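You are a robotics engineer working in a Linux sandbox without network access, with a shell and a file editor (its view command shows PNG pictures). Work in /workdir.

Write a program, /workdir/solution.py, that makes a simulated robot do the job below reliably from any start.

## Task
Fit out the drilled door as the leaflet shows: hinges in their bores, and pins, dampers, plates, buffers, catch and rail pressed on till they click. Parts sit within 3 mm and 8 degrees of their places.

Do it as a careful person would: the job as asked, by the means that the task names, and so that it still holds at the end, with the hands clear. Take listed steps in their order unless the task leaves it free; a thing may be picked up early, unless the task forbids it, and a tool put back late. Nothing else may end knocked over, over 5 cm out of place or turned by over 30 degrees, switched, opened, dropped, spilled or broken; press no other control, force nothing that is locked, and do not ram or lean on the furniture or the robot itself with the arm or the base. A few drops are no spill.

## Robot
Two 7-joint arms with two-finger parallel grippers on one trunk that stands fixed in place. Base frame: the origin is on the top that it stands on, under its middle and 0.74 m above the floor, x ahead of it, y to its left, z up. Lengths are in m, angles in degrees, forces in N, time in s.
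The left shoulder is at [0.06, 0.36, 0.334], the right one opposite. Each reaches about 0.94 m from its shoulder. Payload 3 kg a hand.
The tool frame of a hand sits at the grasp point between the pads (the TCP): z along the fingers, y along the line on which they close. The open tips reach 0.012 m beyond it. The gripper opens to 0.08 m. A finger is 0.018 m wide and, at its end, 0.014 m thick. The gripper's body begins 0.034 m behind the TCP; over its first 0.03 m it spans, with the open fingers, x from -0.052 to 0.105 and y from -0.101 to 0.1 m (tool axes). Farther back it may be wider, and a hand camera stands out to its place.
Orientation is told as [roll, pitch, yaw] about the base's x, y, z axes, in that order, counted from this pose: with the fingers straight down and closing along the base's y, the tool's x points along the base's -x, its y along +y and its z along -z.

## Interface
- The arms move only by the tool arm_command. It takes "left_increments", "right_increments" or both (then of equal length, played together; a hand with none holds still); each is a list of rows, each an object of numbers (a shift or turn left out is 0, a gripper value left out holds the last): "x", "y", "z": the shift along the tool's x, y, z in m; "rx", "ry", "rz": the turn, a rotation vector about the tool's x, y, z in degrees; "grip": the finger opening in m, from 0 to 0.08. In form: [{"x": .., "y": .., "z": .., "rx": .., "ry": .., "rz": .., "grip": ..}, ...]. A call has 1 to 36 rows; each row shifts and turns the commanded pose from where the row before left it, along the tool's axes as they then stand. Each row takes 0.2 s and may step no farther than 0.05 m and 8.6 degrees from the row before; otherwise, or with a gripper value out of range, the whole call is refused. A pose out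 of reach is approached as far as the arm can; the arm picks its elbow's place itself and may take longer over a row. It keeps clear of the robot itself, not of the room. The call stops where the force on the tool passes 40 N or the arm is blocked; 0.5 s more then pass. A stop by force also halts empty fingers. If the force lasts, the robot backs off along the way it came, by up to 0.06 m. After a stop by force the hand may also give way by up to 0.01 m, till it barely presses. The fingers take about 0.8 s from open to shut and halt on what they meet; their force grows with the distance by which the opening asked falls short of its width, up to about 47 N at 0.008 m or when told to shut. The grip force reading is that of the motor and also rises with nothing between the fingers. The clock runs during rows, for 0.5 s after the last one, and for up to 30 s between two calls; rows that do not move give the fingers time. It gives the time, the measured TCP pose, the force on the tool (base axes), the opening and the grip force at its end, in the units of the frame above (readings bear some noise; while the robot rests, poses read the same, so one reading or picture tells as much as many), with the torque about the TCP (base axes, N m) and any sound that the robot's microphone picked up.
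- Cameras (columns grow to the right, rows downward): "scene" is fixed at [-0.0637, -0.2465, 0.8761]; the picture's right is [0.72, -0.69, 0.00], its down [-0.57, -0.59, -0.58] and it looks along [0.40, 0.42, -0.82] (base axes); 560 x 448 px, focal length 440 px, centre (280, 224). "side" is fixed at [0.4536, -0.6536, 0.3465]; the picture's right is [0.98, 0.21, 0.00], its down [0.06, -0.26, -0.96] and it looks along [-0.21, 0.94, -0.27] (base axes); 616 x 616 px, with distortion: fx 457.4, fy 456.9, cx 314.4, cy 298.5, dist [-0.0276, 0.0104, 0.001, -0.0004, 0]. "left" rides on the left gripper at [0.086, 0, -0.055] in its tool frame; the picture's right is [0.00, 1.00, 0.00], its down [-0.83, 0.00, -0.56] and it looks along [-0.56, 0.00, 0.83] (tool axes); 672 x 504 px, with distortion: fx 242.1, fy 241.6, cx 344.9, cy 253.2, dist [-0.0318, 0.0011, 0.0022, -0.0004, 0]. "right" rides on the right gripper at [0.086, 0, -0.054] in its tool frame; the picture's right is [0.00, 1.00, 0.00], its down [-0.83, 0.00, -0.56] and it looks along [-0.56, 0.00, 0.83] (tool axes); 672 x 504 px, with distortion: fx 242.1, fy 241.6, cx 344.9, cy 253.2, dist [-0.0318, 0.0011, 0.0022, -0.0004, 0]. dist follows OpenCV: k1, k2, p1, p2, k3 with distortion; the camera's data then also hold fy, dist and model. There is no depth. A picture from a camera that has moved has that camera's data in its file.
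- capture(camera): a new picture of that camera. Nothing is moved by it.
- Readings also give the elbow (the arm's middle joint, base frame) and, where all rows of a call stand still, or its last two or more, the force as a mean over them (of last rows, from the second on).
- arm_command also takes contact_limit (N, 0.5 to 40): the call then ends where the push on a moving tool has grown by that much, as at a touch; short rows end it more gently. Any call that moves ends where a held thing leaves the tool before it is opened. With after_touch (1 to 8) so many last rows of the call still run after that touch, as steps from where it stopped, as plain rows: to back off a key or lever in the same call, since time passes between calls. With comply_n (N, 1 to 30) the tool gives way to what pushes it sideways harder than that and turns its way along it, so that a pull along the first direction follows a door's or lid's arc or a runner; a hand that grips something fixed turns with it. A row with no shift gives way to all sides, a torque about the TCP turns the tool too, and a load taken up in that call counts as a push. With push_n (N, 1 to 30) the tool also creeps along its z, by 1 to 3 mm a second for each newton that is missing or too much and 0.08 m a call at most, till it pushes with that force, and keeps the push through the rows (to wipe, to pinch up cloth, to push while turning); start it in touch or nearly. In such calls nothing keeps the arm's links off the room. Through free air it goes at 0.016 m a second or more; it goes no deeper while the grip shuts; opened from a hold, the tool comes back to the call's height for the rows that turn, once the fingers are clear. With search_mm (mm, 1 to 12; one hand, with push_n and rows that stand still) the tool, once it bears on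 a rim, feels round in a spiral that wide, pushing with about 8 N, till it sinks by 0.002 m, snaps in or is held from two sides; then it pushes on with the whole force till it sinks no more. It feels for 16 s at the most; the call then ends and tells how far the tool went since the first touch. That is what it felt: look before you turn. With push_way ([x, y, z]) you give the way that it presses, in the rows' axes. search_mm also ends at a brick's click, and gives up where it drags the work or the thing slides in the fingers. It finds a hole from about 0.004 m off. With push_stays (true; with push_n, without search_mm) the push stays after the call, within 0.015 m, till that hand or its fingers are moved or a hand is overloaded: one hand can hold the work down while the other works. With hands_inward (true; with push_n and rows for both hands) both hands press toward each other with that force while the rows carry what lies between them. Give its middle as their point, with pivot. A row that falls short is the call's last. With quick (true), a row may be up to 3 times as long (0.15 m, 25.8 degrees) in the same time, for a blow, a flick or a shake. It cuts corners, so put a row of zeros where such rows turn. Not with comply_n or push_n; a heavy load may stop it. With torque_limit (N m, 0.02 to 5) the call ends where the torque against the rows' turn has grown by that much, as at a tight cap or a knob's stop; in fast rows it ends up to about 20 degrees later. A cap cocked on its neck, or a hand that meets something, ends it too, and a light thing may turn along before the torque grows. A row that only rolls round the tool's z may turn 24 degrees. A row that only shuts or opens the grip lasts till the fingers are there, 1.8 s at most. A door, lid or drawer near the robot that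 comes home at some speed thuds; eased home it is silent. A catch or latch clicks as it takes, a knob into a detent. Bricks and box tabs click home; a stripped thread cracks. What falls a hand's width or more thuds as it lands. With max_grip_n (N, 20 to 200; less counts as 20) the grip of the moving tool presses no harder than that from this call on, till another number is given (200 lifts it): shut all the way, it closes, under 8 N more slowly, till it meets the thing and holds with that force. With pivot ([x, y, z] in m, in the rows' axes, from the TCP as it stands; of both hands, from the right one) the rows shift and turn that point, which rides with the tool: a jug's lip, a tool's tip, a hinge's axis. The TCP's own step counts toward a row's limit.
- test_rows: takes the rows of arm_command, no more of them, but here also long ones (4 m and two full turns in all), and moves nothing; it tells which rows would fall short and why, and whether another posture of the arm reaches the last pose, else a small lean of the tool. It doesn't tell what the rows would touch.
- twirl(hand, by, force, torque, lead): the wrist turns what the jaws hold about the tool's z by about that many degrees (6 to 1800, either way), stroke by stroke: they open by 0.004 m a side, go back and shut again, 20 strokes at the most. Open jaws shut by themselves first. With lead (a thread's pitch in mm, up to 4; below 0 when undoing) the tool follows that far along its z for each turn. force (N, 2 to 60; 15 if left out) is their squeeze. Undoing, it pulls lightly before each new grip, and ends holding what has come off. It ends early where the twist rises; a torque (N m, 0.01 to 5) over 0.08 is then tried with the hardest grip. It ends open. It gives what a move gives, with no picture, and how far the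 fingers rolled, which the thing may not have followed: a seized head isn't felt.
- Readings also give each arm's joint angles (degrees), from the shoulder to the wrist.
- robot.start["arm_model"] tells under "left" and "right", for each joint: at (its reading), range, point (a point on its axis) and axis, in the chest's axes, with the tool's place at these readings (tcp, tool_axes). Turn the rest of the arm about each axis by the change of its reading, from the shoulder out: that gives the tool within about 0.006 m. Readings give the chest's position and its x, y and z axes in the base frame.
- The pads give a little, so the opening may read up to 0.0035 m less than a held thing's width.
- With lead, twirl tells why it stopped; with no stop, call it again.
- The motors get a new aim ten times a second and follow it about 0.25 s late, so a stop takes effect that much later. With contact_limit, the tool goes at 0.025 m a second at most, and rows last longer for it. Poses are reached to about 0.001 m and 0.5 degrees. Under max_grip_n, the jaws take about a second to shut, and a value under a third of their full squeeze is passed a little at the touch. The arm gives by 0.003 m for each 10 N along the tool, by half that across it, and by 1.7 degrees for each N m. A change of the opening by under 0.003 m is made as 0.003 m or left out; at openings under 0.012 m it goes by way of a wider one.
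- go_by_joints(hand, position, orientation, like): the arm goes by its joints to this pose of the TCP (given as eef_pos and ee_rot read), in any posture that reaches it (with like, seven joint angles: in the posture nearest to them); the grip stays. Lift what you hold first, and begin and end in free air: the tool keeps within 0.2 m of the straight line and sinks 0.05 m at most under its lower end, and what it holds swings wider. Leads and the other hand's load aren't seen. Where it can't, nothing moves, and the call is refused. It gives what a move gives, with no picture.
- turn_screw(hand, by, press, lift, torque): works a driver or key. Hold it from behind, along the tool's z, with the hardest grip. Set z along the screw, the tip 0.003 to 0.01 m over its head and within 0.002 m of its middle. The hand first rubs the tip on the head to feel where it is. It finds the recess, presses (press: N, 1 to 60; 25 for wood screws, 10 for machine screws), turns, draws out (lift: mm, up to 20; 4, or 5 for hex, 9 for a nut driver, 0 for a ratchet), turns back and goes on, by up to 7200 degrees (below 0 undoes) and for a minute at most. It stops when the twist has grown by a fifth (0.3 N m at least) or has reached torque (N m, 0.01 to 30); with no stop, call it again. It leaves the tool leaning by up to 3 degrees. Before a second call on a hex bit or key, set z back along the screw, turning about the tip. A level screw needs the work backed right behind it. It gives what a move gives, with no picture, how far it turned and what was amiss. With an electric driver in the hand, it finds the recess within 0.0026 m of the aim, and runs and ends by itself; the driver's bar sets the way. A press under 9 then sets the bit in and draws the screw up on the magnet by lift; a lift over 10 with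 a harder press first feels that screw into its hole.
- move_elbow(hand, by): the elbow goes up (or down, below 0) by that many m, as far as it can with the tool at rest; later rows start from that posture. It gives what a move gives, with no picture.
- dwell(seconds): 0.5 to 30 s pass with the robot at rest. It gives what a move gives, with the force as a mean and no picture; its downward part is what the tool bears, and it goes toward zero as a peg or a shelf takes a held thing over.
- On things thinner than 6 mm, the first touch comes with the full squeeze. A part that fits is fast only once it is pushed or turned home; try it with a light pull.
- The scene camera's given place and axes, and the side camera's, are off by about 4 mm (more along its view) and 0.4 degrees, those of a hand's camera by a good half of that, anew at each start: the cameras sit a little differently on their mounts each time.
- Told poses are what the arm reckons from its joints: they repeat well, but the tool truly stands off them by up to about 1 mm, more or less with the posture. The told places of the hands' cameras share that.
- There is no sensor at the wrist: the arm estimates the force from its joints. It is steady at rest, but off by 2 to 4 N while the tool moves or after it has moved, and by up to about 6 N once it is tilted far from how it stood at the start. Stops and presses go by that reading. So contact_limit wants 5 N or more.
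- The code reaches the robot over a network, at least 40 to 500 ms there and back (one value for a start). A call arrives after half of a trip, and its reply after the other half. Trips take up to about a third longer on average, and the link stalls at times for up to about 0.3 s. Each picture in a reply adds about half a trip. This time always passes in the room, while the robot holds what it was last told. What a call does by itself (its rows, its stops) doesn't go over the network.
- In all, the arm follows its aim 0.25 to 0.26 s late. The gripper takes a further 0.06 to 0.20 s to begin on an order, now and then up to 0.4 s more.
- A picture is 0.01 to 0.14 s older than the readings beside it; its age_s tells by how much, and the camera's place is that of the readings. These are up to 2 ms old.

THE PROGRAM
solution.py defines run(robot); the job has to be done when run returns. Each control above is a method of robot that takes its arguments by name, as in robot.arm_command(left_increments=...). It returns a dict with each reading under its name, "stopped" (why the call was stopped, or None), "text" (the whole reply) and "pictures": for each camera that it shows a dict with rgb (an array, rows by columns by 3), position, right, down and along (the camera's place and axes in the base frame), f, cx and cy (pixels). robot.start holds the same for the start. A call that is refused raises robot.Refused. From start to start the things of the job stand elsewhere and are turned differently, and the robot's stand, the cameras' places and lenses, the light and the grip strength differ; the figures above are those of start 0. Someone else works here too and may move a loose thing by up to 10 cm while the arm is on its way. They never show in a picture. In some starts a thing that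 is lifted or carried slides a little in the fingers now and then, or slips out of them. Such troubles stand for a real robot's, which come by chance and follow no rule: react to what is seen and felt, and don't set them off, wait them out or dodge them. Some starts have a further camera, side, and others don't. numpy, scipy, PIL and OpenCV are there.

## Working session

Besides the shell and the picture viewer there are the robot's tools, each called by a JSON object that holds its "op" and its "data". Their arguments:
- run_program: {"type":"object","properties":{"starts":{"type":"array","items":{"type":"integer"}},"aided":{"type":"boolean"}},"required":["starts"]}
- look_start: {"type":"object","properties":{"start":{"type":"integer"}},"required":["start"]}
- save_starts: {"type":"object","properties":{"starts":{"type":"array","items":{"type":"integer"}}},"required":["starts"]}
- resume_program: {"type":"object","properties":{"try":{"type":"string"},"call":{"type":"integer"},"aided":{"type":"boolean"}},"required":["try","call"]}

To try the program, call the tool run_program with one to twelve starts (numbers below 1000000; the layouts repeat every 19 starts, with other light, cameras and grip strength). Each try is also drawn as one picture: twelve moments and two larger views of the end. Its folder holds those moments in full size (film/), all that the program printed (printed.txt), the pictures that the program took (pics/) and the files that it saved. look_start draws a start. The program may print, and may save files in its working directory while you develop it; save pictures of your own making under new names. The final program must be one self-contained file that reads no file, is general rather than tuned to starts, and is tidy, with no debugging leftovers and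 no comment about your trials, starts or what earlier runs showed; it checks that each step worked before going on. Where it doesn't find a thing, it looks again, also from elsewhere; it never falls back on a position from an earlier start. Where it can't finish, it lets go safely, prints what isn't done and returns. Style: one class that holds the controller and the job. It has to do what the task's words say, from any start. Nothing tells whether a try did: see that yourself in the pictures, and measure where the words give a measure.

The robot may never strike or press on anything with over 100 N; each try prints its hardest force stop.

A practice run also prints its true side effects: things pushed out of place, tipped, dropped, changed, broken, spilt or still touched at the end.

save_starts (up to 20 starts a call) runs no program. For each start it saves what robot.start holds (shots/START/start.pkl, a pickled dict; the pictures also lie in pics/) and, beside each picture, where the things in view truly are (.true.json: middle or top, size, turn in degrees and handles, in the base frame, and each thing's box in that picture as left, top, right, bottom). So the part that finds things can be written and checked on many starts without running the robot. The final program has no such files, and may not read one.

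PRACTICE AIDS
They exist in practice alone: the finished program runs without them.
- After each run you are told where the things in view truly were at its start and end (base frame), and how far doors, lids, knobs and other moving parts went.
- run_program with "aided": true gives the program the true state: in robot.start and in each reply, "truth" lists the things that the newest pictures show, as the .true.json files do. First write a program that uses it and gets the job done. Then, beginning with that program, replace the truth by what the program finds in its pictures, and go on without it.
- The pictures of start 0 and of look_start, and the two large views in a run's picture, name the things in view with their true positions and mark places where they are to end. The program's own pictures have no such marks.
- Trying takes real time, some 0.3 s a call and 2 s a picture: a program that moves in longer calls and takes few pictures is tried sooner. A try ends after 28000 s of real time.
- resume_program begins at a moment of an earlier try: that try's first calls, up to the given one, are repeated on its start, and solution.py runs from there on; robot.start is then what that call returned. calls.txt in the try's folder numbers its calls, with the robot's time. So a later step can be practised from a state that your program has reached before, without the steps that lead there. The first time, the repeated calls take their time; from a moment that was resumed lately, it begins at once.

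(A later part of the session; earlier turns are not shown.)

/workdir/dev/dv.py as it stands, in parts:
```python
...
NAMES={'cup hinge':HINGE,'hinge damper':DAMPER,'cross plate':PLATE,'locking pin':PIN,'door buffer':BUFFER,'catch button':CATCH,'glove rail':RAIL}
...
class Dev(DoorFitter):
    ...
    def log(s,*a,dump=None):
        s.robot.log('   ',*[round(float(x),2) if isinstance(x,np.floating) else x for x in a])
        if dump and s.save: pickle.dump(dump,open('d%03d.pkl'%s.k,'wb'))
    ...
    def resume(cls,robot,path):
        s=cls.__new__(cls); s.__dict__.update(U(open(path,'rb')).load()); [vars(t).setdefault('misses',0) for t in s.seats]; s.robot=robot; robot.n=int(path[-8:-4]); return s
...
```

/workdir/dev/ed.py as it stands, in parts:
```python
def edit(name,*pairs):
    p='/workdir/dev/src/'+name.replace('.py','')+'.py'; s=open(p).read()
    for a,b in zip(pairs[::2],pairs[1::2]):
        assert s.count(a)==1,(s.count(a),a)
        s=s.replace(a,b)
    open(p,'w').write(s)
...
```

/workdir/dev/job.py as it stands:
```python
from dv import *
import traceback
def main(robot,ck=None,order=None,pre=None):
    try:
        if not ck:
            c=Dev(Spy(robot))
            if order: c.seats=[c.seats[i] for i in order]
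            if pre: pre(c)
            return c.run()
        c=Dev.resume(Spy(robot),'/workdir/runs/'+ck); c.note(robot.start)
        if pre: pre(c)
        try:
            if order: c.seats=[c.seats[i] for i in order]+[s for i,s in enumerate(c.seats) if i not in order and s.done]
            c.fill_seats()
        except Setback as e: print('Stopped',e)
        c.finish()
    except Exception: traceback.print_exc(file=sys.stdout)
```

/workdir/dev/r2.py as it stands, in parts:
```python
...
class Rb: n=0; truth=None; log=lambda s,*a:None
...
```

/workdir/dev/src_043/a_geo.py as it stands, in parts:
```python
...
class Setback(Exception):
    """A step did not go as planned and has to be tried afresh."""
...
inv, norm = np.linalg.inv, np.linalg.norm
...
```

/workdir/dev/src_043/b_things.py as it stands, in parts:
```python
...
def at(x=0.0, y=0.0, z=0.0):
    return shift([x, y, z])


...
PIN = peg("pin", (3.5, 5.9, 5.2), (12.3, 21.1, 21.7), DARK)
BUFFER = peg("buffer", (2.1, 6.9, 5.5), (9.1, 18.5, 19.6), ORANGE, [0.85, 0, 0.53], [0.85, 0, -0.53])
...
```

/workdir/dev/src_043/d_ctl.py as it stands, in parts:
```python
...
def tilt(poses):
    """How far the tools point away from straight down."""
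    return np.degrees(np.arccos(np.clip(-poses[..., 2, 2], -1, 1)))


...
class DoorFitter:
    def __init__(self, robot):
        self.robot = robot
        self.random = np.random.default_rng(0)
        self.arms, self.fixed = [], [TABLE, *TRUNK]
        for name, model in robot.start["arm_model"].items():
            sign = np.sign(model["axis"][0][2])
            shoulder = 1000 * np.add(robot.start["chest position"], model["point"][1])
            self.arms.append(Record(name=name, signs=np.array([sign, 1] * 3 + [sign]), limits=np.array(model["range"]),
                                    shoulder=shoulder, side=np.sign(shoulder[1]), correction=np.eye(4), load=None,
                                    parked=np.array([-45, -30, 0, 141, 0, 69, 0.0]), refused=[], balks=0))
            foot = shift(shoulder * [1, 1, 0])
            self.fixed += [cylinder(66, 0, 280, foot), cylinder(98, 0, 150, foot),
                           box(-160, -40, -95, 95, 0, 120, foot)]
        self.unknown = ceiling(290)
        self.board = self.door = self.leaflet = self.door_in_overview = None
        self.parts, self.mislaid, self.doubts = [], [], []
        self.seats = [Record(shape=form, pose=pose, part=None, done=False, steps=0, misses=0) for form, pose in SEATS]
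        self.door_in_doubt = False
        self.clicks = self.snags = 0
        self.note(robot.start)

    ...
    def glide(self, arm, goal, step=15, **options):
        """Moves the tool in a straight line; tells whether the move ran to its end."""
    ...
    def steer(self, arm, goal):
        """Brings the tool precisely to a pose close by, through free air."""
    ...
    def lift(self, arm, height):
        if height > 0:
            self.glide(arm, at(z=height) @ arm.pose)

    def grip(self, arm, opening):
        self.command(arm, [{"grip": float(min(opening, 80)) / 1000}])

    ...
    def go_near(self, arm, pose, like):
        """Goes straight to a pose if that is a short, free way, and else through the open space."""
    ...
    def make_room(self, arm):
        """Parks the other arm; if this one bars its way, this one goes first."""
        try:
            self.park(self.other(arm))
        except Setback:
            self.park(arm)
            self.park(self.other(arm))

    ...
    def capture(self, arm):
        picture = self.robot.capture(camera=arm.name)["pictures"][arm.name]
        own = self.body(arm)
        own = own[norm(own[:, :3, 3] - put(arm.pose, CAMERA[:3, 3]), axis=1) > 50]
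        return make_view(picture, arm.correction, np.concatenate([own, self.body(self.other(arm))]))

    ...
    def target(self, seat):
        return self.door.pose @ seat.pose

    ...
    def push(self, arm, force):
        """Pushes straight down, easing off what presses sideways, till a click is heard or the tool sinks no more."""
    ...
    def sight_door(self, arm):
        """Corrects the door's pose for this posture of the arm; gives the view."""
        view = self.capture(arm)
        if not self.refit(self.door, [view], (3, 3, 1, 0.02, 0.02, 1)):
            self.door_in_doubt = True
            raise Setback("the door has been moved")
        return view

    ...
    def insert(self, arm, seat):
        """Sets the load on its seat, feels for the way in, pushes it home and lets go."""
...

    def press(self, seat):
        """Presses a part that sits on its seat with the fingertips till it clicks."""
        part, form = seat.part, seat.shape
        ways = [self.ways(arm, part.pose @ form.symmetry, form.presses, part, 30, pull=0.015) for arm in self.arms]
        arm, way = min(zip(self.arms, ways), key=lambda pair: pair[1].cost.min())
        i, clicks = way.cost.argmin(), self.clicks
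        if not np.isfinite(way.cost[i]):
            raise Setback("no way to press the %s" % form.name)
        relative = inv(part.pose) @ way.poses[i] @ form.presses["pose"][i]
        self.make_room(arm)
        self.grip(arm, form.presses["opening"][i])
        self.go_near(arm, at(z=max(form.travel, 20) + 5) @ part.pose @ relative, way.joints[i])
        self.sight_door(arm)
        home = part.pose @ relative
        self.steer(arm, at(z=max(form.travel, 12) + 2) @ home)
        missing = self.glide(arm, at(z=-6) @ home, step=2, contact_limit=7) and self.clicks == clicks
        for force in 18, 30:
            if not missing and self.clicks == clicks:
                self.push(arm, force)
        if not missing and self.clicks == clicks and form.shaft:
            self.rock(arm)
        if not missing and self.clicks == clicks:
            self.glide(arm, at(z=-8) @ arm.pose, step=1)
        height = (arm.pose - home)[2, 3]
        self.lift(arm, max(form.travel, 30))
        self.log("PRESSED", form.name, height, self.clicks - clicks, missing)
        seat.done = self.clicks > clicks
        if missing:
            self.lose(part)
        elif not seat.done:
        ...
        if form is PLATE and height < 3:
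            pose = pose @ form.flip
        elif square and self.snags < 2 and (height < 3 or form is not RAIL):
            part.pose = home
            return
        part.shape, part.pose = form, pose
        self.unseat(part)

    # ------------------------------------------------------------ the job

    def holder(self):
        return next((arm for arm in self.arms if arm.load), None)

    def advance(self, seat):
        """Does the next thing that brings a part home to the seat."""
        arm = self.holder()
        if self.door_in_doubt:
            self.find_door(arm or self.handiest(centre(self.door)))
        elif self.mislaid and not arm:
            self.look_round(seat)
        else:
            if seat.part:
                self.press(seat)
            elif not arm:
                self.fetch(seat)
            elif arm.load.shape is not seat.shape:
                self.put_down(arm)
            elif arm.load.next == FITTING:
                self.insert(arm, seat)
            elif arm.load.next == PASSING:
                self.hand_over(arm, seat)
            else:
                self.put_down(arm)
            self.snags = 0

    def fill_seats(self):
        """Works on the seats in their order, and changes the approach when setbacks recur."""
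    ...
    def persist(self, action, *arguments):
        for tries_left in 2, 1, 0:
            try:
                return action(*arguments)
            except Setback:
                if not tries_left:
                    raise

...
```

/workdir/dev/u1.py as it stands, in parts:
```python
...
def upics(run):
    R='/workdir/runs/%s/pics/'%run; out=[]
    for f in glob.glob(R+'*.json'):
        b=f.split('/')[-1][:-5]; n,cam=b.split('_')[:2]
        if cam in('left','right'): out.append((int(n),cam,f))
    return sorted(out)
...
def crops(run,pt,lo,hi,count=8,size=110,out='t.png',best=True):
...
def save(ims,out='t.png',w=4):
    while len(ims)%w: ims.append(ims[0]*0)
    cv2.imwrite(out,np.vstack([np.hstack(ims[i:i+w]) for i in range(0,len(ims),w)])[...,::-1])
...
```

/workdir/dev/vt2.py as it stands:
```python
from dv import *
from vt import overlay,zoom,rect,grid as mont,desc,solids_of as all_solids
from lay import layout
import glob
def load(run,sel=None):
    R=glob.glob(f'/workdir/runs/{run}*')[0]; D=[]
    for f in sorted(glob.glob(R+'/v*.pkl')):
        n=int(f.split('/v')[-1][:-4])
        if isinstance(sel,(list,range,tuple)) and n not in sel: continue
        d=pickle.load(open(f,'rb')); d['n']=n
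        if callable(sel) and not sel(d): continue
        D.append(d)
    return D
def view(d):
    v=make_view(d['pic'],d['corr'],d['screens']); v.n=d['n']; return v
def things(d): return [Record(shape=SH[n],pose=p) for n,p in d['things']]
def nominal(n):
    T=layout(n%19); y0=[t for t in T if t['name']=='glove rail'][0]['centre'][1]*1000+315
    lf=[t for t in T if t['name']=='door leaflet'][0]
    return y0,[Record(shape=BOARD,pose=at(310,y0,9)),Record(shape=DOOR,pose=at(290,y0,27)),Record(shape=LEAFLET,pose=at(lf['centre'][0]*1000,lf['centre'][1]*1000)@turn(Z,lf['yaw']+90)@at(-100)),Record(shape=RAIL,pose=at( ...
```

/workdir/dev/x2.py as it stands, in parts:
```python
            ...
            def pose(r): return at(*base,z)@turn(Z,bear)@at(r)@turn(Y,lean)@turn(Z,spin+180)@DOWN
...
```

```bash
cd /workdir/dev; cat > w2.py <<'EOF'
from r2 import *
for run in ('037_start112','037_start117','037_start93','037_start121','037_start131','037_start169'):
    cks=sorted(glob.glob('/workdir/runs/%s/ck*.pkl'%run))
    c=Dev.resume(Rb(),cks[-1]); c.save=False
    c.parts=[s.part for s in c.seats[:10]]
    for a in c.arms: a.joints=a.parked; a.refused=[]; a.load=None
    out=[]
    for seat in c.seats[2:6]:
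        part,form=seat.part,seat.shape
        t=time.time()
        ways=[c.ways(arm,part.pose@form.symmetry,form.presses,part,30,pull=0.015) for arm in c.arms]
        arm,way=min(zip(c.arms,ways),key=lambda p:p[1].cost.min()); i=way.cost.argmin()
        T=way.poses[i]@form.presses['pose'][i]
        out.append('%s %.1f tilt %.0f dir %s'%(arm.name[0],way.cost[i],tilt(T),T[:2,2].round(2)))
    print(run,round(c.door.pose[1,3]),out,flush=True)
EOF
OMP_NUM_THREADS=1 timeout 500 python3 w2.py; grep -n "" /workdir/runs/037_start93/log.txt | awk '/SEATED pin|SEATED damper|SEATED plate|PRESSED|pushed/' | cut -c1-110 | head -30; grep -h "heard" /workdir/runs/037_start93/log.txt | cut -c1-200 | head -20
```

```text
037_start112 96 ['l 5.2 tilt 1 dir [-0.  0.]', 'r 4.3 tilt 1 dir [-0. -0.]', 'l 3.8 tilt 1 dir [-0.  0.]', 'r 3.8 tilt 1 dir [-0. -0.]']
037_start117 -105 ['l 3.8 tilt 1 dir [-0.  0.]', 'r 3.8 tilt 1 dir [-0. -0.]', 'l 4.4 tilt 1 dir [-0.  0.]', 'r 5.3 tilt 1 dir [-0. -0.]']
037_start93 100 ['l 5.3 tilt 1 dir [-0.  0.]', 'r 4.3 tilt 1 dir [-0. -0.]', 'l 3.8 tilt 1 dir [-0.  0.]', 'r 3.8 tilt 1 dir [-0. -0.]']
037_start121 43 ['l 4.3 tilt 1 dir [-0.  0.]', 'r 4.1 tilt 1 dir [-0. -0.]', 'l 3.9 tilt 1 dir [-0.  0.]', 'r 3.8 tilt 1 dir [-0. -0.]']
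037_start131 97 ['l 5.2 tilt 1 dir [-0.  0.]', 'r 4.3 tilt 1 dir [-0. -0.]', 'l 3.8 tilt 1 dir [-0.  0.]', 'r 3.8 tilt 1 dir [-0. -0.]']
037_start169 97 ['l 5.3 tilt 1 dir [-0.  0.]', 'r 4.3 tilt 1 dir [-0. -0.]', 'l 3.8 tilt 1 dir [-0.  0.]', 'r 3.8 tilt 1 dir [-0. -0.]']
187:    pushed 0.29 [ 0.5 -0.1] 0
269:    pushed 0.31 [-0.1  0.8] 0
386:    pushed 1.38 [0.7 0.2] 1
392:    SEATED pin True
509:    pushed -0.88 [-0.2 -0.9] 1
515:    SEATED pin True
629:    pushed 0.59 [ 1.3 -0.4] 1
635:    SEATED pin True
740:    pushed 0.2 [ 0.2 -0.8] 1
746:    SEATED pin True
792:    pushed 0.81 [-0.4  2.3] 1
798:    SEATED damper True
919:    pushed 0.8 [0.2 0.9] 1
925:    SEATED damper True
981:    pushed 0.0 [ 3. -1.] 1
987:    SEATED plate True
1106:    pushed 1.12 [1.  0.5] 1
1112:    SEATED plate True
1233:    pushed -0.61 [0.4 0. ] 1
1349:    pushed 1.32 [ 0.7 -0.8] 0
1368:    PRESSED buffer 0.75 1 False
1497:    pushed 0.39 [ 0.6 -0.9] 1
1624:    pushed 0.22 [-0.5 -0.1] 1
#281 t515 w884 R [0. 0. 0.] x8  {'push_n': 26, 'push_way': [-0.0, -0.0, 1.0]} -> [370.3 229.6  44.4] [ -0.4   0.3 105.1] F [ -6.4 -12.5  24.8] gap 10.9 q [61, 44, 2, 98, -3, 38, -41] heard: snap
#374 t678 w1087 L [0. 0. 0.] x8  {'push_n': 26, 'push_way': [-0.01, -0.01, 1.0]} -> [370.  170.2  41.7] [   0.8    0.7 -105.1] F [-5.1  4.2 28. ] gap 10.9 q [36, 14, -4, 161, 0, 5, -73] heard: snap
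#465 t834 w1285 L [0. 0. 0.] x8  {'push_n': 26, 'push_way': [0.28, 0.01, 0.96]} -> [373.5  12.   46.5] [ -0.3 -16.3 -59.6] F [-3.6  3.7 26.1] gap 10.9 q [35, 23, 12, 150, 1, -9, -16] heard: snap
#547 t969 w1449 L [0. 0. 0.] x8  {'push_n': 26, 'push_way': [0.0, -0.01, 1.0]} -> [370.5 -39.8  44.9] [   0.3    0.  -104.9] F [-4.3  6.  26.6] gap 10.1 q [58, 25, -5, 135, 5, 20, -56] heard: snap
#582 t1024 w1527 L [0. 0. 0.] x8  {'push_n': 26, 'push_way': [-0.5, -0.01, 0.87]} -> [379.9 203.6  57.6] [ 0.7 29.9 90.6] F [ 0.7 -0.4 -8.4] gap 30.8 q [-46, 25, 66, 159, 70, 7, 37] heard: snap | stop
#680 t1199 w1739 R [0. 0. 0.] x8  {'push_n': 26, 'push_way': [-0.28, -0.01, 0.96]} -> [381.5  -4.2  63.1] [ 0.6 16.3 90.6] F [-4.  -8.9 27.5] gap 30.1 q [55, 23, -5, 131, -13, 40, -29] heard: snap | s
#724 t1274 w1841 L [0. 0. 0.] x8  {'push_n': 26, 'push_way': [0.28, 0.0, 0.96]} -> [384.1 202.8  81.3] [  -0.2  -16.4 -179.7] F [-2.3  4.7 25.3] gap 21.3 q [33, 7, -8, 153, 13, 36, -167] heard: snap |
#820 t1441 w2074 R [0. 0. 0.] x8  {'push_n': 26, 'push_way': [-0.27, 0.01, 0.96]} -> [387.8  -6.3  85.7] [-0.5 16.   0.3] F [-2.5 -4.9 25.2] gap 21.3 q [36, 20, 9, 132, 12, 41, 34] heard: snap | stops
#917 t1614 w2272 R [0. 0. 0.] x8  {'push_n': 26, 'push_way': [-0.27, 0.01, 0.96]} -> [201.1 251.6  41.7] [ -0.4  15.9 -74.4] F [-2.8 -9.9 27.6] gap 12.9 q [33, 50, 40, 113, -54, 22, -176] heard: snap 
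#1016 t1778 w2480 L [0. 0. 0.] x8  {'push_n': 30, 'push_way': [-0.0, -0.0, 1.0]} -> [201.5 -57.7  50.3] [   0.3    0.3 -164.3] F [-2.2 11.2 31.4] gap 0.0 q [56, 19, 12, 147, -16, 15, -81] heard: snap 
#1048 t1840 w2539 R J err [ 50.6 -24.   44.5] dq 56 -> [252.   73.8 161.9] [ -4.7 -11.  143.2] F [-0.8  0.5 -0.9] gap 0.0 q [34, 3, 32, 146, 19, 25, -95] heard: thud | stops so far: 1, the hardest at 
#1109 t1945 w2686 L [0. 0. 0.] x8  {'push_n': 26, 'push_way': [0.52, -0.01, 0.86]} -> [203.5  97.6  42. ] [  0.2 -31.2 135.9] F [-1.7  1.1 25.8] gap 16.4 q [29, 16, 26, 152, -1, 44, -167] heard: snap 
#1201 t2159 w2979 R [0. 0. 0.] x8  {'push_n': 26, 'push_way': [0.25, -0.26, 0.93]} -> [266.9  96.9  63.5] [ 16.1 -14.3  86.1] F [-9.5 -6.5 27.9] gap 10.9 q [17, 30, 42, 140, 6, 14, -39] heard: snap | 
```

```bash
cd /workdir/dev; cat > ../solution.py <<'EOF'
import sys; sys.path.insert(0,'/workdir/dev')
from job import *
def show(s,tag,cup):
    T=[t for t in s.robot.truth or () if t['name'] in NAMES and norm(np.array(t['centre'][:2])*1000-s.target(cup)[:2,3])<40]
    s.log('EXP',tag,' '.join('%s(%d,%d,%d)/%d'%(NAMES[t['name']].name[:2],*np.round(np.array(t['centre'])*1000),t['tilt']) for t in sorted(T,key=lambda t:(t['name'],t['centre'][1]))))
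def onto(s,seat,cup):
    part,form=seat.part,seat.shape
    ways=[s.ways(arm,part.pose@form.symmetry,form.presses,part,30,pull=0.015) for arm in s.arms]
    arm,way=min(zip(s.arms,ways),key=lambda p:p[1].cost.min()); i=way.cost.argmin()
    rel=inv(part.pose)@way.poses[i]@form.presses['pose'][i]
    s.make_room(arm); s.grip(arm,form.presses['opening'][i])
    s.go_near(arm,at(z=25)@part.pose@rel,way.joints[i]); s.sight_door(arm); show(s,'before '+form.name,cup)
    home=part.pose@rel
    s.steer(arm,at(z=8)@home); s.glide(arm,at(z=-6)@home,step=2,contact_limit=7)
    return arm,home
def leave(s,arm,tag,cup):
    s.lift(arm,30); s.capture(arm); show(s,tag,cup)
def pins(s,h):
    cup=s.seats[h]
    for seat in s.seats[2+2*h:4+2*h]:
        c=s.clicks; arm,home=onto(s,seat,cup); z0=(arm.pose-home)[2,3]
        s.push(arm,28)
        leave(s,arm,'after pin touch %.1f pushed %.1f clicks %d'%(z0,(arm.pose-home)[2,3],s.clicks-c),cup)
def fill(s):
    DoorFitter.fill_seats(s)
    for h in 0,1:
        s.persist(pins,s,h)
        cup=s.seats[h]
        arm,home=s.persist(onto,s,s.seats[8+h],cup)
        s.glide(arm,at(3+h)@arm.pose,step=.5,push_n=26,push_way=(-arm.pose[2,:3]).tolist())
        leave(s,arm,'PROVOKED',cup)
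        s.persist(pins,s,h)
Dev.fill_seats=fill
def run(robot): main(robot,order=list(range(10)))
EOF
```

```text
(no output)
```

{"op": "run_program", "data": {"starts": [93,112,188,169], "aided": true}}

```text
start 93: the program ran to its end; ended at 1758 s after 1005 calls; force stops 0; side effects: none; picture: runs/044_start93/film.png
truly, at the start (base frame, m): cup hinge middle [0.52, 0.372, 0.035], turned -180.0 degrees; cup hinge middle [0.347, 0.378, 0.044], turned 91.0 degrees; hinge damper middle [0.298, 0.519, 0.011], turned -164.0 degrees; cross plate middle [0.236, 0.34, 0.021], turned -90.0 degrees; hinge damper middle [0.219, 0.501, 0.011], turned -151.0 degrees; cross plate middle [0.147, 0.486, 0.01], turned 32.0 degrees; locking pin middle [0.345, -0.109, 0.015], turned 117.0 degrees; locking pin middle [0.206, -0.178, 0.015], turned 38.0 degrees; locking pin middle [0.242, -0.18, 0.015], turned 105.0 degrees; locking pin middle [0.131, -0.189, 0.006], turned 32.0 degrees; door buffer middle [0.346, -0.314, 0.007], turned 165.0 degrees; door buffer middle [0.297, -0.318, 0.007], turned 31.0 degrees; catch button middle [0.231, -0.291, 0.011], turned -132.0 degrees; glove rail middle [0.31, -0.22, 0.04], turned 0.0 degrees; door leaflet middle [0.565, 0.095, 0.133], turned -90.0 degrees; drilled door middle [0.29, 0.095, 0.018], turned -90.0 degrees
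truly, at the end (base frame, m): cup hinge middle [0.38, -0.007, 0.05], turned -90.0 degrees; cup hinge middle [0.379, 0.202, 0.05], turned -90.0 degrees; hinge damper middle [0.382, 0.202, 0.048], turned -90.0 degrees; cross plate middle [0.39, 0.202, 0.072], turned -90.0 degrees; hinge damper middle [0.382, -0.008, 0.048], turned -90.0 degrees; cross plate middle [0.39, -0.007, 0.072], turned -90.0 degrees; locking pin middle [0.373, 0.226, 0.028], turned -42.0 degrees; locking pin middle [0.374, 0.016, 0.028], turned 110.0 degrees; locking pin middle [0.374, -0.032, 0.028], turned 104.0 degrees; locking pin middle [0.374, 0.178, 0.028], turned -161.0 degrees; door buffer middle [0.346, -0.314, 0.007], turned 165.0 degrees; door buffer middle [0.297, -0.318, 0.007], turned 31.0 degrees; catch button middle [0.231, -0.291, 0.011], turned -132.0 degrees; glove rail middle [0.311, -0.219, 0.04], turned 0.0 degrees; chopstick middle [0.176, -0.67, 0.002], turned -90.0 degrees; chopstick middle [0.16, -0.67, 0.002], turned -90.0 degrees
Trying again: the pin has slipped away
Trying again: no free way for the left arm
Trying again: the plate has slipped away
The door is fitted out.

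start 112: the program ran to its end; ended at 1716 s after 1047 calls; force stops 2, the hardest at 42 N; side effects: none; picture: runs/044_start112/film.png
truly, at the start (base frame, m): cup hinge middle [0.52, 0.372, 0.035], turned -180.0 degrees; cup hinge middle [0.347, 0.378, 0.044], turned 91.0 degrees; hinge damper middle [0.298, 0.519, 0.011], turned -164.0 degrees; cross plate middle [0.236, 0.34, 0.021], turned -90.0 degrees; hinge damper middle [0.219, 0.501, 0.011], turned -151.0 degrees; cross plate middle [0.147, 0.486, 0.01], turned 32.0 degrees; locking pin middle [0.345, -0.109, 0.015], turned 117.0 degrees; locking pin middle [0.206, -0.178, 0.015], turned 38.0 degrees; locking pin middle [0.242, -0.18, 0.015], turned 105.0 degrees; locking pin middle [0.131, -0.189, 0.006], turned 32.0 degrees; door buffer middle [0.346, -0.314, 0.007], turned 165.0 degrees; door buffer middle [0.297, -0.318, 0.007], turned 31.0 degrees; catch button middle [0.231, -0.291, 0.011], turned -132.0 degrees; glove rail middle [0.31, -0.22, 0.04], turned 0.0 degrees; door leaflet middle [0.565, 0.095, 0.133], turned -90.0 degrees
truly, at the end (base frame, m): cup hinge middle [0.381, -0.005, 0.05], turned -89.0 degrees; cup hinge middle [0.379, 0.205, 0.05], turned -90.0 degrees; cross plate middle [0.391, -0.004, 0.072], turned -89.0 degrees; hinge damper middle [0.384, -0.005, 0.048], turned -89.0 degrees; locking pin middle [0.375, -0.029, 0.028], turned 88.0 degrees; locking pin middle [0.373, 0.181, 0.028], turned 67.0 degrees; locking pin middle [0.375, 0.019, 0.028], turned -100.0 degrees; locking pin middle [0.373, 0.229, 0.028], turned 51.0 degrees; door buffer middle [0.346, -0.314, 0.007], turned 165.0 degrees; door buffer middle [0.297, -0.318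, 0.007], turned 31.0 degrees; catch button middle [0.231, -0.291, 0.011], turned -132.0 degrees; glove rail middle [0.311, -0.219, 0.04], turned 0.0 degrees; chopstick middle [0.176, -0.67, 0.002], turned -90.0 degrees; chopstick middle [0.16, -0.67, 0.002], turned -90.0 degrees; spoon middle [0.12, -0.669, 0.003], turned -90.0 degrees
Trying again: the hinge has slipped away
Trying again: the damper has slid in the fingers
Trying again: the hands cannot meet
Trying again: the hands cannot meet
Trying again: the hands cannot meet
Trying again: the damper cannot be fitted as it is held
Trying again: the plate does not click
The door is fitted out.

start 188: the program ran to its end; ended at 2002 s after 936 calls; force stops 0; side effects: none; picture: runs/044_start188/film.png
truly, at the start (base frame, m): cup hinge middle [0.52, 0.372, 0.035], turned -180.0 degrees; cup hinge middle [0.347, 0.378, 0.044], turned 91.0 degrees; hinge damper middle [0.298, 0.519, 0.011], turned -164.0 degrees; cross plate middle [0.236, 0.34, 0.021], turned -90.0 degrees; hinge damper middle [0.219, 0.501, 0.011], turned -151.0 degrees; cross plate middle [0.147, 0.486, 0.01], turned 32.0 degrees; locking pin middle [0.345, -0.109, 0.015], turned 117.0 degrees; locking pin middle [0.206, -0.178, 0.015], turned 38.0 degrees; locking pin middle [0.242, -0.18, 0.015], turned 105.0 degrees; locking pin middle [0.131, -0.189, 0.006], turned 32.0 degrees; door buffer middle [0.346, -0.314, 0.007], turned 165.0 degrees; door buffer middle [0.297, -0.318, 0.007], turned 31.0 degrees; catch button middle [0.231, -0.291, 0.011], turned -132.0 degrees; glove rail middle [0.31, -0.22, 0.04], turned 0.0 degrees; door leaflet middle [0.565, 0.095, 0.133], turned -90.0 degrees
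truly, at the end (base frame, m): cup hinge middle [0.38, -0.008, 0.05], turned -90.0 degrees; cup hinge middle [0.38, 0.203, 0.05], turned -90.0 degrees; hinge damper middle [0.383, 0.203, 0.048], turned -90.0 degrees; cross plate middle [0.39, 0.203, 0.072], turned -90.0 degrees; hinge damper middle [0.382, -0.008, 0.048], turned -90.0 degrees; cross plate middle [0.39, -0.008, 0.072], turned -90.0 degrees; locking pin middle [0.374, 0.017, 0.028], turned -53.0 degrees; locking pin middle [0.374, -0.031, 0.028], turned 45.0 degrees; door buffer middle [0.346, -0.314, 0.007], turned 165.0 degrees; door buffer middle [0.297, -0.318, 0.007], turned 31.0 degrees; catch button middle [0.231, -0.291, 0.011], turned -132.0 degrees; glove rail middle [0.311, -0.219, 0.04], turned 0.0 degrees; chopstick middle [0.176, -0.67, 0.002], turned -90.0 degrees; chopstick middle [0.16, -0.67, 0.002], turned -90.0 degrees; spoon middle [0.12, -0.669, 0.003], turned -90.0 degrees
truly, parts that move: brown pizza box right front ear turns from 90 (shut) to 0 (open) degrees: -0 at the start, -0 to -0 on the way, -0 at the end
Trying again: the hinge has slid in the fingers
Trying again: the hinge cannot be fitted as it is held
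Trying again: the hands cannot meet
Trying again: the hands cannot meet
Trying again: no free way for the left arm
Trying again: that is no plate
Trying again: no plate within reach
The door is fitted out.

start 169: the program ran to its end; ended at 1517 s after 946 calls; force stops 2, the hardest at 40 N; side effects: none; picture: runs/044_start169/film.png
truly, at the start (base frame, m): cup hinge middle [0.52, 0.372, 0.035], turned -180.0 degrees; cup hinge middle [0.347, 0.378, 0.044], turned 91.0 degrees; hinge damper middle [0.298, 0.519, 0.011], turned -164.0 degrees; cross plate middle [0.236, 0.34, 0.021], turned -90.0 degrees; hinge damper middle [0.219, 0.501, 0.011], turned -151.0 degrees; cross plate middle [0.147, 0.486, 0.01], turned 32.0 degrees; locking pin middle [0.345, -0.109, 0.015], turned 117.0 degrees; locking pin middle [0.206, -0.178, 0.015], turned 38.0 degrees; locking pin middle [0.131, -0.189, 0.006], turned 32.0 degrees; door buffer middle [0.346, -0.314, 0.007], turned 165.0 degrees; door buffer middle [0.297, -0.318, 0.007], turned 31.0 degrees; catch button middle [0.231, -0.291, 0.011], turned -132.0 degrees; glove rail middle [0.31, -0.22, 0.04], turned 0.0 degrees; door leaflet middle [0.565, 0.095, 0.133], turned -90.0 degrees; drilled door middle [0.29, 0.095, 0.018], turned -90.0 degrees; green kit board middle [0.31, 0.095, 0.013], turned -90.0 degrees
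truly, at the end (base frame, m): cup hinge middle [0.38, -0.007, 0.05], turned -90.0 degrees; cup hinge middle [0.379, 0.203, 0.05], turned -90.0 degrees; hinge damper middle [0.382, 0.203, 0.048], turned -91.0 degrees; cross plate middle [0.389, 0.203, 0.072], turned -91.0 degrees; hinge damper middle [0.382, -0.007, 0.048], turned -89.0 degrees; cross plate middle [0.39, -0.007, 0.072], turned -90.0 degrees; locking pin middle [0.374, 0.017, 0.028], turned -84.0 degrees; locking pin middle [0.374, -0.031, 0.028], turned -159.0 degrees; door buffer middle [0.346, -0.314, 0.007], turned 165.0 degrees; door buffer middle [0.297, -0.318, 0.007], turned 31.0 degrees; catch button middle [0.231, -0.291, 0.011], turned -132.0 degrees; glove rail middle [0.311, -0.219, 0.04], turned 0.0 degrees; chopstick middle [0.176, -0.67, 0.002], turned -90.0 degrees; chopstick middle [0.16, -0.67, 0.002], turned -90.0 degrees; spoon middle [0.12, -0.669, 0.003], turned -90.0 degrees
truly, parts that move: brown pizza box right front ear turns from 90 (shut) to 0 (open) degrees: -0 at the start, -0 to -0 on the way, -0 at the end
Trying again: the fingers do not close on the pin
Trying again: the fingers do not close on the pin
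Trying again: the pin is not where it was
Trying again: no free way for the right arm
Trying again: no free way for the left arm
The door is fitted out.
```

```bash
for r in /workdir/runs/044_*; do echo $r; grep EXP $r/log.txt | sed 's/  */ /g; s/ EXP //' | grep -v "^before plate" | cut -c1-190; done
```

```text
/workdir/runs/044_start112
before pin pl(389,203,71)/2 hi(378,203,50)/2 da(380,203,48)/2 pi(371,179,28)/2 pi(371,227,28)/2
after pin touch 0.5 pushed -0.1 clicks 0 pl(387,203,72)/0 hi(377,203,50)/0 da(380,203,48)/0 pi(372,179,28)/1 pi(371,227,28)/0
before pin pl(387,203,72)/0 hi(377,203,50)/0 da(380,203,48)/0 pi(372,179,28)/1 pi(371,227,28)/0
after pin touch 1.1 pushed 0.2 clicks 0 pl(388,204,72)/0 hi(377,204,50)/0 da(380,204,48)/0 pi(372,180,28)/0 pi(371,228,28)/0
PROVOKED pl(389,204,71)/1 hi(378,204,50)/1 da(380,204,48)/1 pi(372,180,28)/1 pi(371,228,28)/1
before pin pl(389,204,71)/1 hi(378,204,50)/1 da(380,204,48)/1 pi(372,180,28)/1 pi(371,228,28)/1
after pin touch 0.3 pushed -0.1 clicks 0 pl(388,204,72)/0 hi(378,204,50)/0 da(380,204,48)/0 pi(372,180,28)/1 pi(372,228,28)/0
before pin pl(388,204,72)/0 hi(378,204,50)/0 da(380,204,48)/0 pi(372,180,28)/1 pi(372,228,28)/0
after pin touch 1.5 pushed 0.8 clicks 0 pl(388,204,72)/0 hi(378,204,50)/0 da(381,204,48)/0 pi(372,181,28)/0 pi(372,229,28)/0
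before pin pl(391,-5,71)/2 hi(380,-5,50)/2 da(383,-5,48)/2 pi(374,-29,28)/0 pi(374,19,28)/1
after pin touch 1.6 pushed 0.6 clicks 0 pl(390,-5,72)/0 hi(380,-5,50)/0 da(382,-5,48)/0 pi(374,-30,28)/0 pi(374,18,28)/0
before pin pl(390,-5,72)/0 hi(380,-5,50)/0 da(382,-5,48)/0 pi(374,-30,28)/0 pi(374,18,28)/0
after pin touch 0.8 pushed 0.2 clicks 0 pl(390,-5,72)/0 hi(380,-5,50)/0 da(383,-5,48)/0 pi(374,-29,28)/0 pi(374,19,28)/0
PROVOKED pl(393,-5,71)/3 hi(382,-5,50)/3 da(384,-5,48)/3 pi(375,-29,28)/3 pi(374,19,28)/3
before pin pl(393,-5,71)/3 hi(382,-5,50)/3 da(384,-5,48)/3 pi(375,-29,28)/3 pi(374,19,28)/3
after pin touch 1.3 pushed 0.0 clicks 0 pl(391,-5,72)/0 hi(381,-5,50)/0 da(383,-5,48)/0 pi(375,-29,28)/2 pi(374,19,28)/0
before pin pl(391,-5,72)/0 hi(381,-5,50)/0 da(383,-5,48)/0 pi(375,-29,28)/2 pi(374,19,28)/0
after pin touch 0.5 pushed -0.5 clicks 0 pl(391,-4,72)/0 hi(381,-5,50)/0 da(384,-5,48)/0 pi(375,-29,28)/0 pi(375,19,28)/0
/workdir/runs/044_start169
before pin pl(388,200,71)/1 hi(377,200,50)/1 da(380,201,48)/1 pi(372,176,28)/1 pi(371,224,28)/1
after pin touch 1.7 pushed 1.1 clicks 0 pl(388,201,72)/0 hi(377,201,50)/0 da(380,201,48)/0 pi(372,177,28)/0 pi(372,225,28)/0
before pin pl(388,201,72)/0 hi(377,201,50)/0 da(380,201,48)/0 pi(372,177,28)/0 pi(372,225,28)/0
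after pin touch 1.2 pushed 0.5 clicks 0 pl(388,201,72)/0 hi(378,201,50)/0 da(380,201,48)/0 pi(372,177,28)/0 pi(372,225,28)/0
PROVOKED pl(388,202,71)/0 hi(378,202,50)/0 da(380,202,48)/0 pi(372,177,28)/0 pi(372,225,28)/0
before pin pl(388,202,71)/0 hi(378,202,50)/0 da(380,202,48)/0 pi(372,177,28)/0 pi(372,225,28)/0
after pin touch 1.7 pushed 1.2 clicks 0 pl(388,202,72)/0 hi(378,202,50)/0 da(380,202,48)/0 pi(372,178,28)/0 pi(372,226,28)/0
before pin pl(388,202,72)/0 hi(378,202,50)/0 da(380,202,48)/0 pi(372,178,28)/0 pi(372,226,28)/0
after pin touch 1.3 pushed 0.8 clicks 0 pl(388,202,72)/0 hi(378,202,50)/0 da(381,202,48)/0 pi(373,178,28)/0 pi(372,226,28)/0
before pin pl(389,-7,71)/1 hi(379,-7,50)/1 da(381,-7,48)/1 pi(373,-32,28)/0 pi(373,16,28)/0
after pin touch 1.2 pushed 0.4 clicks 0 pl(389,-8,72)/0 hi(379,-8,50)/0 da(381,-8,48)/0 pi(373,-32,28)/0 pi(373,16,28)/0
before pin pl(389,-8,72)/0 hi(379,-8,50)/0 da(381,-8,48)/0 pi(373,-32,28)/0 pi(373,16,28)/0
after pin touch 1.2 pushed 0.6 clicks 0 pl(389,-7,72)/0 hi(379,-7,50)/0 da(382,-7,48)/0 pi(374,-32,28)/0 pi(374,16,28)/0
PROVOKED pl(390,-8,71)/0 hi(380,-8,50)/0 da(382,-8,48)/0 pi(374,-32,28)/1 pi(374,16,28)/1
before pin pl(390,-8,71)/0 hi(380,-8,50)/0 da(382,-8,48)/0 pi(374,-32,28)/1 pi(374,16,28)/1
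after pin touch 2.0 pushed 1.5 clicks 0 pl(390,-7,72)/0 hi(380,-7,50)/0 da(382,-7,48)/0 pi(374,-31,28)/1 pi(374,17,28)/0
before pin pl(390,-7,72)/0 hi(380,-7,50)/0 da(382,-7,48)/0 pi(374,-31,28)/1 pi(374,17,28)/0
after pin touch 1.2 pushed 0.7 clicks 0 pl(390,-7,72)/0 hi(380,-7,50)/0 da(382,-7,48)/0 pi(374,-31,28)/0 pi(374,17,28)/0
/workdir/runs/044_start188
before pin pl(390,199,71)/2 hi(379,199,50)/2 da(381,199,48)/2 pi(372,176,29)/0 pi(372,224,28)/1
after pin touch 0.7 pushed 0.5 clicks 0 pl(389,200,72)/0 hi(378,200,50)/0 da(381,200,48)/0 pi(372,176,29)/0 pi(372,224,28)/0
before pin pl(389,200,72)/0 hi(378,200,50)/0 da(381,200,48)/0 pi(372,176,29)/0 pi(372,224,28)/0
after pin touch 2.4 pushed 0.6 clicks 0 pl(389,200,72)/0 hi(379,200,50)/0 da(381,200,48)/0 pi(372,177,28)/0 pi(372,225,28)/0
PROVOKED pl(389,201,71)/0 hi(379,201,50)/0 da(381,201,48)/0 pi(372,177,28)/0 pi(372,225,28)/0
before pin pl(389,201,71)/0 hi(379,201,50)/0 da(381,201,48)/0 pi(372,177,28)/0 pi(372,225,28)/0
after pin touch 0.8 pushed 0.4 clicks 0 pl(389,201,72)/0 hi(379,201,50)/0 da(381,201,48)/0 pi(373,177,28)/0 pi(373,225,28)/0
before pin pl(389,201,72)/0 hi(379,201,50)/0 da(381,201,48)/0 pi(373,177,28)/0 pi(373,225,28)/0
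after pin touch 0.9 pushed 0.4 clicks 0 pl(389,202,72)/0 hi(379,202,50)/0 da(382,202,48)/0 pi(373,178,28)/0 pi(373,226,28)/0
before pin pl(390,-8,71)/1 hi(379,-8,50)/1 da(382,-8,48)/1 pi(373,-32,28)/0 pi(373,16,29)/0
after pin touch 1.7 pushed 0.2 clicks 0 pl(389,-8,72)/0 hi(379,-8,50)/0 da(381,-8,48)/0 pi(373,-33,28)/0 pi(373,15,28)/0
before pin pl(389,-8,72)/0 hi(379,-8,50)/0 da(381,-8,48)/0 pi(373,-33,28)/0 pi(373,15,28)/0
after pin touch 0.9 pushed 0.2 clicks 0 pl(389,-8,72)/0 hi(379,-8,50)/0 da(382,-8,48)/0 pi(373,-32,28)/0 pi(373,16,28)/0
PROVOKED pl(391,-8,71)/1 hi(380,-8,50)/1 da(382,-8,48)/1 pi(374,-32,28)/1 pi(374,16,28)/1
before pin pl(391,-8,71)/1 hi(380,-8,50)/1 da(382,-8,48)/1 pi(374,-32,28)/1 pi(374,16,28)/1
after pin touch 1.5 pushed 0.7 clicks 0 pl(390,-8,72)/0 hi(380,-8,50)/0 da(382,-8,48)/0 pi(374,-32,28)/1 pi(374,16,28)/0
before pin pl(390,-8,72)/0 hi(380,-8,50)/0 da(382,-8,48)/0 pi(374,-32,28)/1 pi(374,16,28)/0
after pin touch 1.0 pushed 0.3 clicks 0 pl(390,-8,72)/0 hi(380,-8,50)/0 da(382,-8,48)/0 pi(374,-31,28)/0 pi(374,17,28)/0
/workdir/runs/044_start93
before pin pl(389,200,71)/1 hi(378,200,50)/1 da(380,200,48)/1 pi(371,176,28)/1 pi(371,224,28)/1
after pin touch 0.1 pushed -0.4 clicks 0 pl(388,200,72)/0 hi(377,200,50)/0 da(380,200,48)/0 pi(372,176,28)/1 pi(372,224,28)/0
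before pin pl(388,200,72)/0 hi(377,200,50)/0 da(380,200,48)/0 pi(372,176,28)/1 pi(372,224,28)/0
after pin touch 0.7 pushed -0.2 clicks 0 pl(388,200,72)/0 hi(378,200,50)/0 da(380,200,48)/0 pi(372,177,28)/0 pi(372,225,28)/0
PROVOKED pl(390,201,71)/3 hi(379,201,50)/3 da(381,201,48)/3 pi(372,177,28)/3 pi(372,225,28)/3
before pin pl(390,201,71)/3 hi(379,201,50)/3 da(381,201,48)/3 pi(372,177,28)/3 pi(372,225,28)/3
after pin touch 0.3 pushed -0.6 clicks 0 pl(388,201,72)/0 hi(378,201,50)/0 da(381,201,48)/0 pi(372,177,28)/2 pi(372,225,28)/0
before pin pl(388,201,72)/0 hi(378,201,50)/0 da(381,201,48)/0 pi(372,177,28)/2 pi(372,225,28)/0
after pin touch 0.8 pushed 0.0 clicks 0 pl(389,201,72)/0 hi(378,201,50)/0 da(381,201,48)/0 pi(372,178,28)/0 pi(373,226,28)/0
before pin pl(389,-8,71)/1 hi(378,-8,50)/1 da(381,-8,48)/1 pi(372,-32,28)/0 pi(372,16,28)/0
after pin touch 1.3 pushed 0.6 clicks 0 pl(389,-8,72)/0 hi(378,-8,50)/0 da(381,-8,48)/0 pi(373,-33,28)/0 pi(373,15,28)/0
before pin pl(389,-8,72)/0 hi(378,-8,50)/0 da(381,-8,48)/0 pi(373,-33,28)/0 pi(373,15,28)/0
after pin touch 0.4 pushed -0.4 clicks 0 pl(389,-8,72)/0 hi(379,-8,50)/0 da(381,-8,48)/0 pi(373,-32,28)/0 pi(373,16,28)/0
PROVOKED pl(392,-8,71)/3 hi(380,-8,50)/3 da(383,-8,48)/3 pi(373,-32,28)/3 pi(373,16,28)/3
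before pin pl(392,-8,71)/3 hi(380,-8,50)/3 da(383,-8,48)/3 pi(373,-32,28)/3 pi(373,16,28)/3
after pin touch 1.2 pushed 0.1 clicks 0 pl(390,-8,72)/0 hi(379,-8,50)/0 da(382,-8,48)/0 pi(374,-32,28)/2 pi(373,16,28)/0
before pin pl(390,-8,72)/0 hi(379,-8,50)/0 da(382,-8,48)/0 pi(374,-32,28)/2 pi(373,16,28)/0
after pin touch 0.4 pushed -0.5 clicks 0 pl(390,-7,72)/0 hi(380,-7,50)/0 da(382,-8,48)/0 pi(374,-32,28)/0 pi(374,16,28)/0
```

```bash
cd /workdir/dev; cat > e3.py <<'EOF'
from ed import edit
edit('d_ctl', '''        self.door_in_doubt = False
        self.clicks = self.snags = 0
''', '''        self.pins_to_press = [seat for seat in self.seats if seat.shape is PIN]
        self.door_in_doubt = False
        self.clicks = self.snags = 0
''', '''    def press(self, seat):
        """Presses a part that sits on its seat with the fingertips till it clicks."""
        part, form = seat.part, seat.shape
''', '''    def poise(self, seat):
        """Brings fingertips over the part on a seat; gives the arm and the tool's pose at which the part is home."""
        part, form = seat.part, seat.shape
''', '''        i, clicks = way.cost.argmin(), self.clicks
''', '''        i = way.cost.argmin()
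''', '''        self.steer(arm, at(z=max(form.travel, 12) + 2) @ home)
        missing =''', '''        self.steer(arm, at(z=max(form.travel, 12) + 2) @ home)
        return arm, home

    def press(self, seat):
        """Presses a part that sits on its seat with the fingertips till it clicks."""
        part, form, clicks = seat.part, seat.shape, self.clicks
        arm, home = self.poise(seat)
        missing =''', '''    # ------------------------------------------------------------ the job
''', '''    def level_hinge(self):
        """Presses a pin down once more. This levels its hinge, which pressing on the damper and plate has tipped."""
        arm, home = self.poise(self.pins_to_press[0])
        if not self.glide(arm, at(z=-6) @ home, step=2, contact_limit=7):
            self.push(arm, 28)
        height = (arm.pose - home)[2, 3]
        self.lift(arm, 30)
        self.log("LEVELLED", height)
        if abs(height) > 3:
            raise Setback("the fingertips miss the pin")
        self.pins_to_press.pop(0)

    # ------------------------------------------------------------ the job
''', '''                self.press(seat)
            elif not arm:
''', '''                self.press(seat)
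            elif not arm and seat.shape is BUFFER and self.pins_to_press and self.snags < 5:
                self.level_hinge()
            elif not arm:
''')
EOF
PYTHONPATH=. python3 e3.py; sed -n '/def poise/,/def fill_seats/p' src/d_ctl.py
cat > u4.py <<'EOF'
from u1 import *
ims=[]
for run,pts in (('043_start1012',([373,115,35],[373,276,35],[373,324,35])),('043_start1014',([372,175,35],)),('043_start1017',([372,223,35],)),('043_start1022',([372,223,35],))):
    last=upics(run)[-1][0]
    for pt in pts: ims+=[cv2.resize(i,(240,240)) for i in crops(run,pt,last-330,last,3,70,best=True)]
save(ims,w=6)
EOF
python3 u4.py
```

```text
    def poise(self, seat):
        """Brings fingertips over the part on a seat; gives the arm and the tool's pose at which the part is home."""
        part, form = seat.part, seat.shape
        ways = [self.ways(arm, part.pose @ form.symmetry, form.presses, part, 30, pull=0.015) for arm in self.arms]
        arm, way = min(zip(self.arms, ways), key=lambda pair: pair[1].cost.min())
        i = way.cost.argmin()
        if not np.isfinite(way.cost[i]):
            raise Setback("no way to press the %s" % form.name)
        relative = inv(part.pose) @ way.poses[i] @ form.presses["pose"][i]
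        self.make_room(arm)
        self.grip(arm, form.presses["opening"][i])
        self.go_near(arm, at(z=max(form.travel, 20) + 5) @ part.pose @ relative, way.joints[i])
        self.sight_door(arm)
        home = part.pose @ relative
        self.steer(arm, at(z=max(form.travel, 12) + 2) @ home)
        return arm, home

    def press(self, seat):
        """Presses a part that sits on its seat with the fingertips till it clicks."""
        part, form, clicks = seat.part, seat.shape, self.clicks
        arm, home = self.poise(seat)
        missing = self.glide(arm, at(z=-6) @ home, step=2, contact_limit=7) and self.clicks == clicks
        for force in 18, 30:
            if not missing and self.clicks == clicks:
                self.push(arm, force)
        if not missing and self.clicks == clicks and form.shaft:
            self.rock(arm)
        if not missing and self.clicks == clicks:
            self.glide(arm, at(z=-8) @ arm.pose, step=1)
        height = (arm.pose - home)[2, 3]
        self.lift(arm, max(form.travel, 30))
        self.log("PRESSED", form.name, height, self.clicks - clicks, missing)
        seat.done = self.clicks > clicks
        if missing:
            self.lose(part)
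        elif not seat.done:
            self.review(seat, height)
        if not seat.done:
            raise Setback("the %s does not click" % form.name)

    def review(self, seat, height):
        """Looks at a part that does not click at this height: it is pressed anew, or else counts as loose again."""
        part, home = seat.part, self.target(seat)
        part.pose = at(z=max(height, 0)) @ home
        _, form, pose = self.examine(part) or (0, part.shape, part.pose)
        square = form is seat.shape and pose[2, 2] > 0.9 and norm(put(pose - home, form.middle)[:2]) < 4
        if form is PLATE and height < 3:
            pose = pose @ form.flip
        elif square and self.snags < 2 and (height < 3 or form is not RAIL):
            part.pose = home
            return
        part.shape, part.pose = form, pose
        self.unseat(part)

    def level_hinge(self):
        """Presses a pin down once more. This levels its hinge, which pressing on the damper and plate has tipped."""
        arm, home = self.poise(self.pins_to_press[0])
        if not self.glide(arm, at(z=-6) @ home, step=2, contact_limit=7):
            self.push(arm, 28)
        height = (arm.pose - home)[2, 3]
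        self.lift(arm, 30)
        self.log("LEVELLED", height)
        if abs(height) > 3:
            raise Setback("the fingertips miss the pin")
        self.pins_to_press.pop(0)

    # ------------------------------------------------------------ the job

    def holder(self):
        return next((arm for arm in self.arms if arm.load), None)

    def advance(self, seat):
        """Does the next thing that brings a part home to the seat."""
        arm = self.holder()
        if self.door_in_doubt:
            self.find_door(arm or self.handiest(centre(self.door)))
        elif self.mislaid and not arm:
            self.look_round(seat)
        else:
            if seat.part:
                self.press(seat)
            elif not arm and seat.shape is BUFFER and self.pins_to_press and self.snags < 5:
                self.level_hinge()
            elif not arm:
                self.fetch(seat)
            elif arm.load.shape is not seat.shape:
                self.put_down(arm)
            elif arm.load.next == FITTING:
                self.insert(arm, seat)
            elif arm.load.next == PASSING:
                self.hand_over(arm, seat)
            else:
                self.put_down(arm)
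            self.snags = 0

    def fill_seats(self):
```

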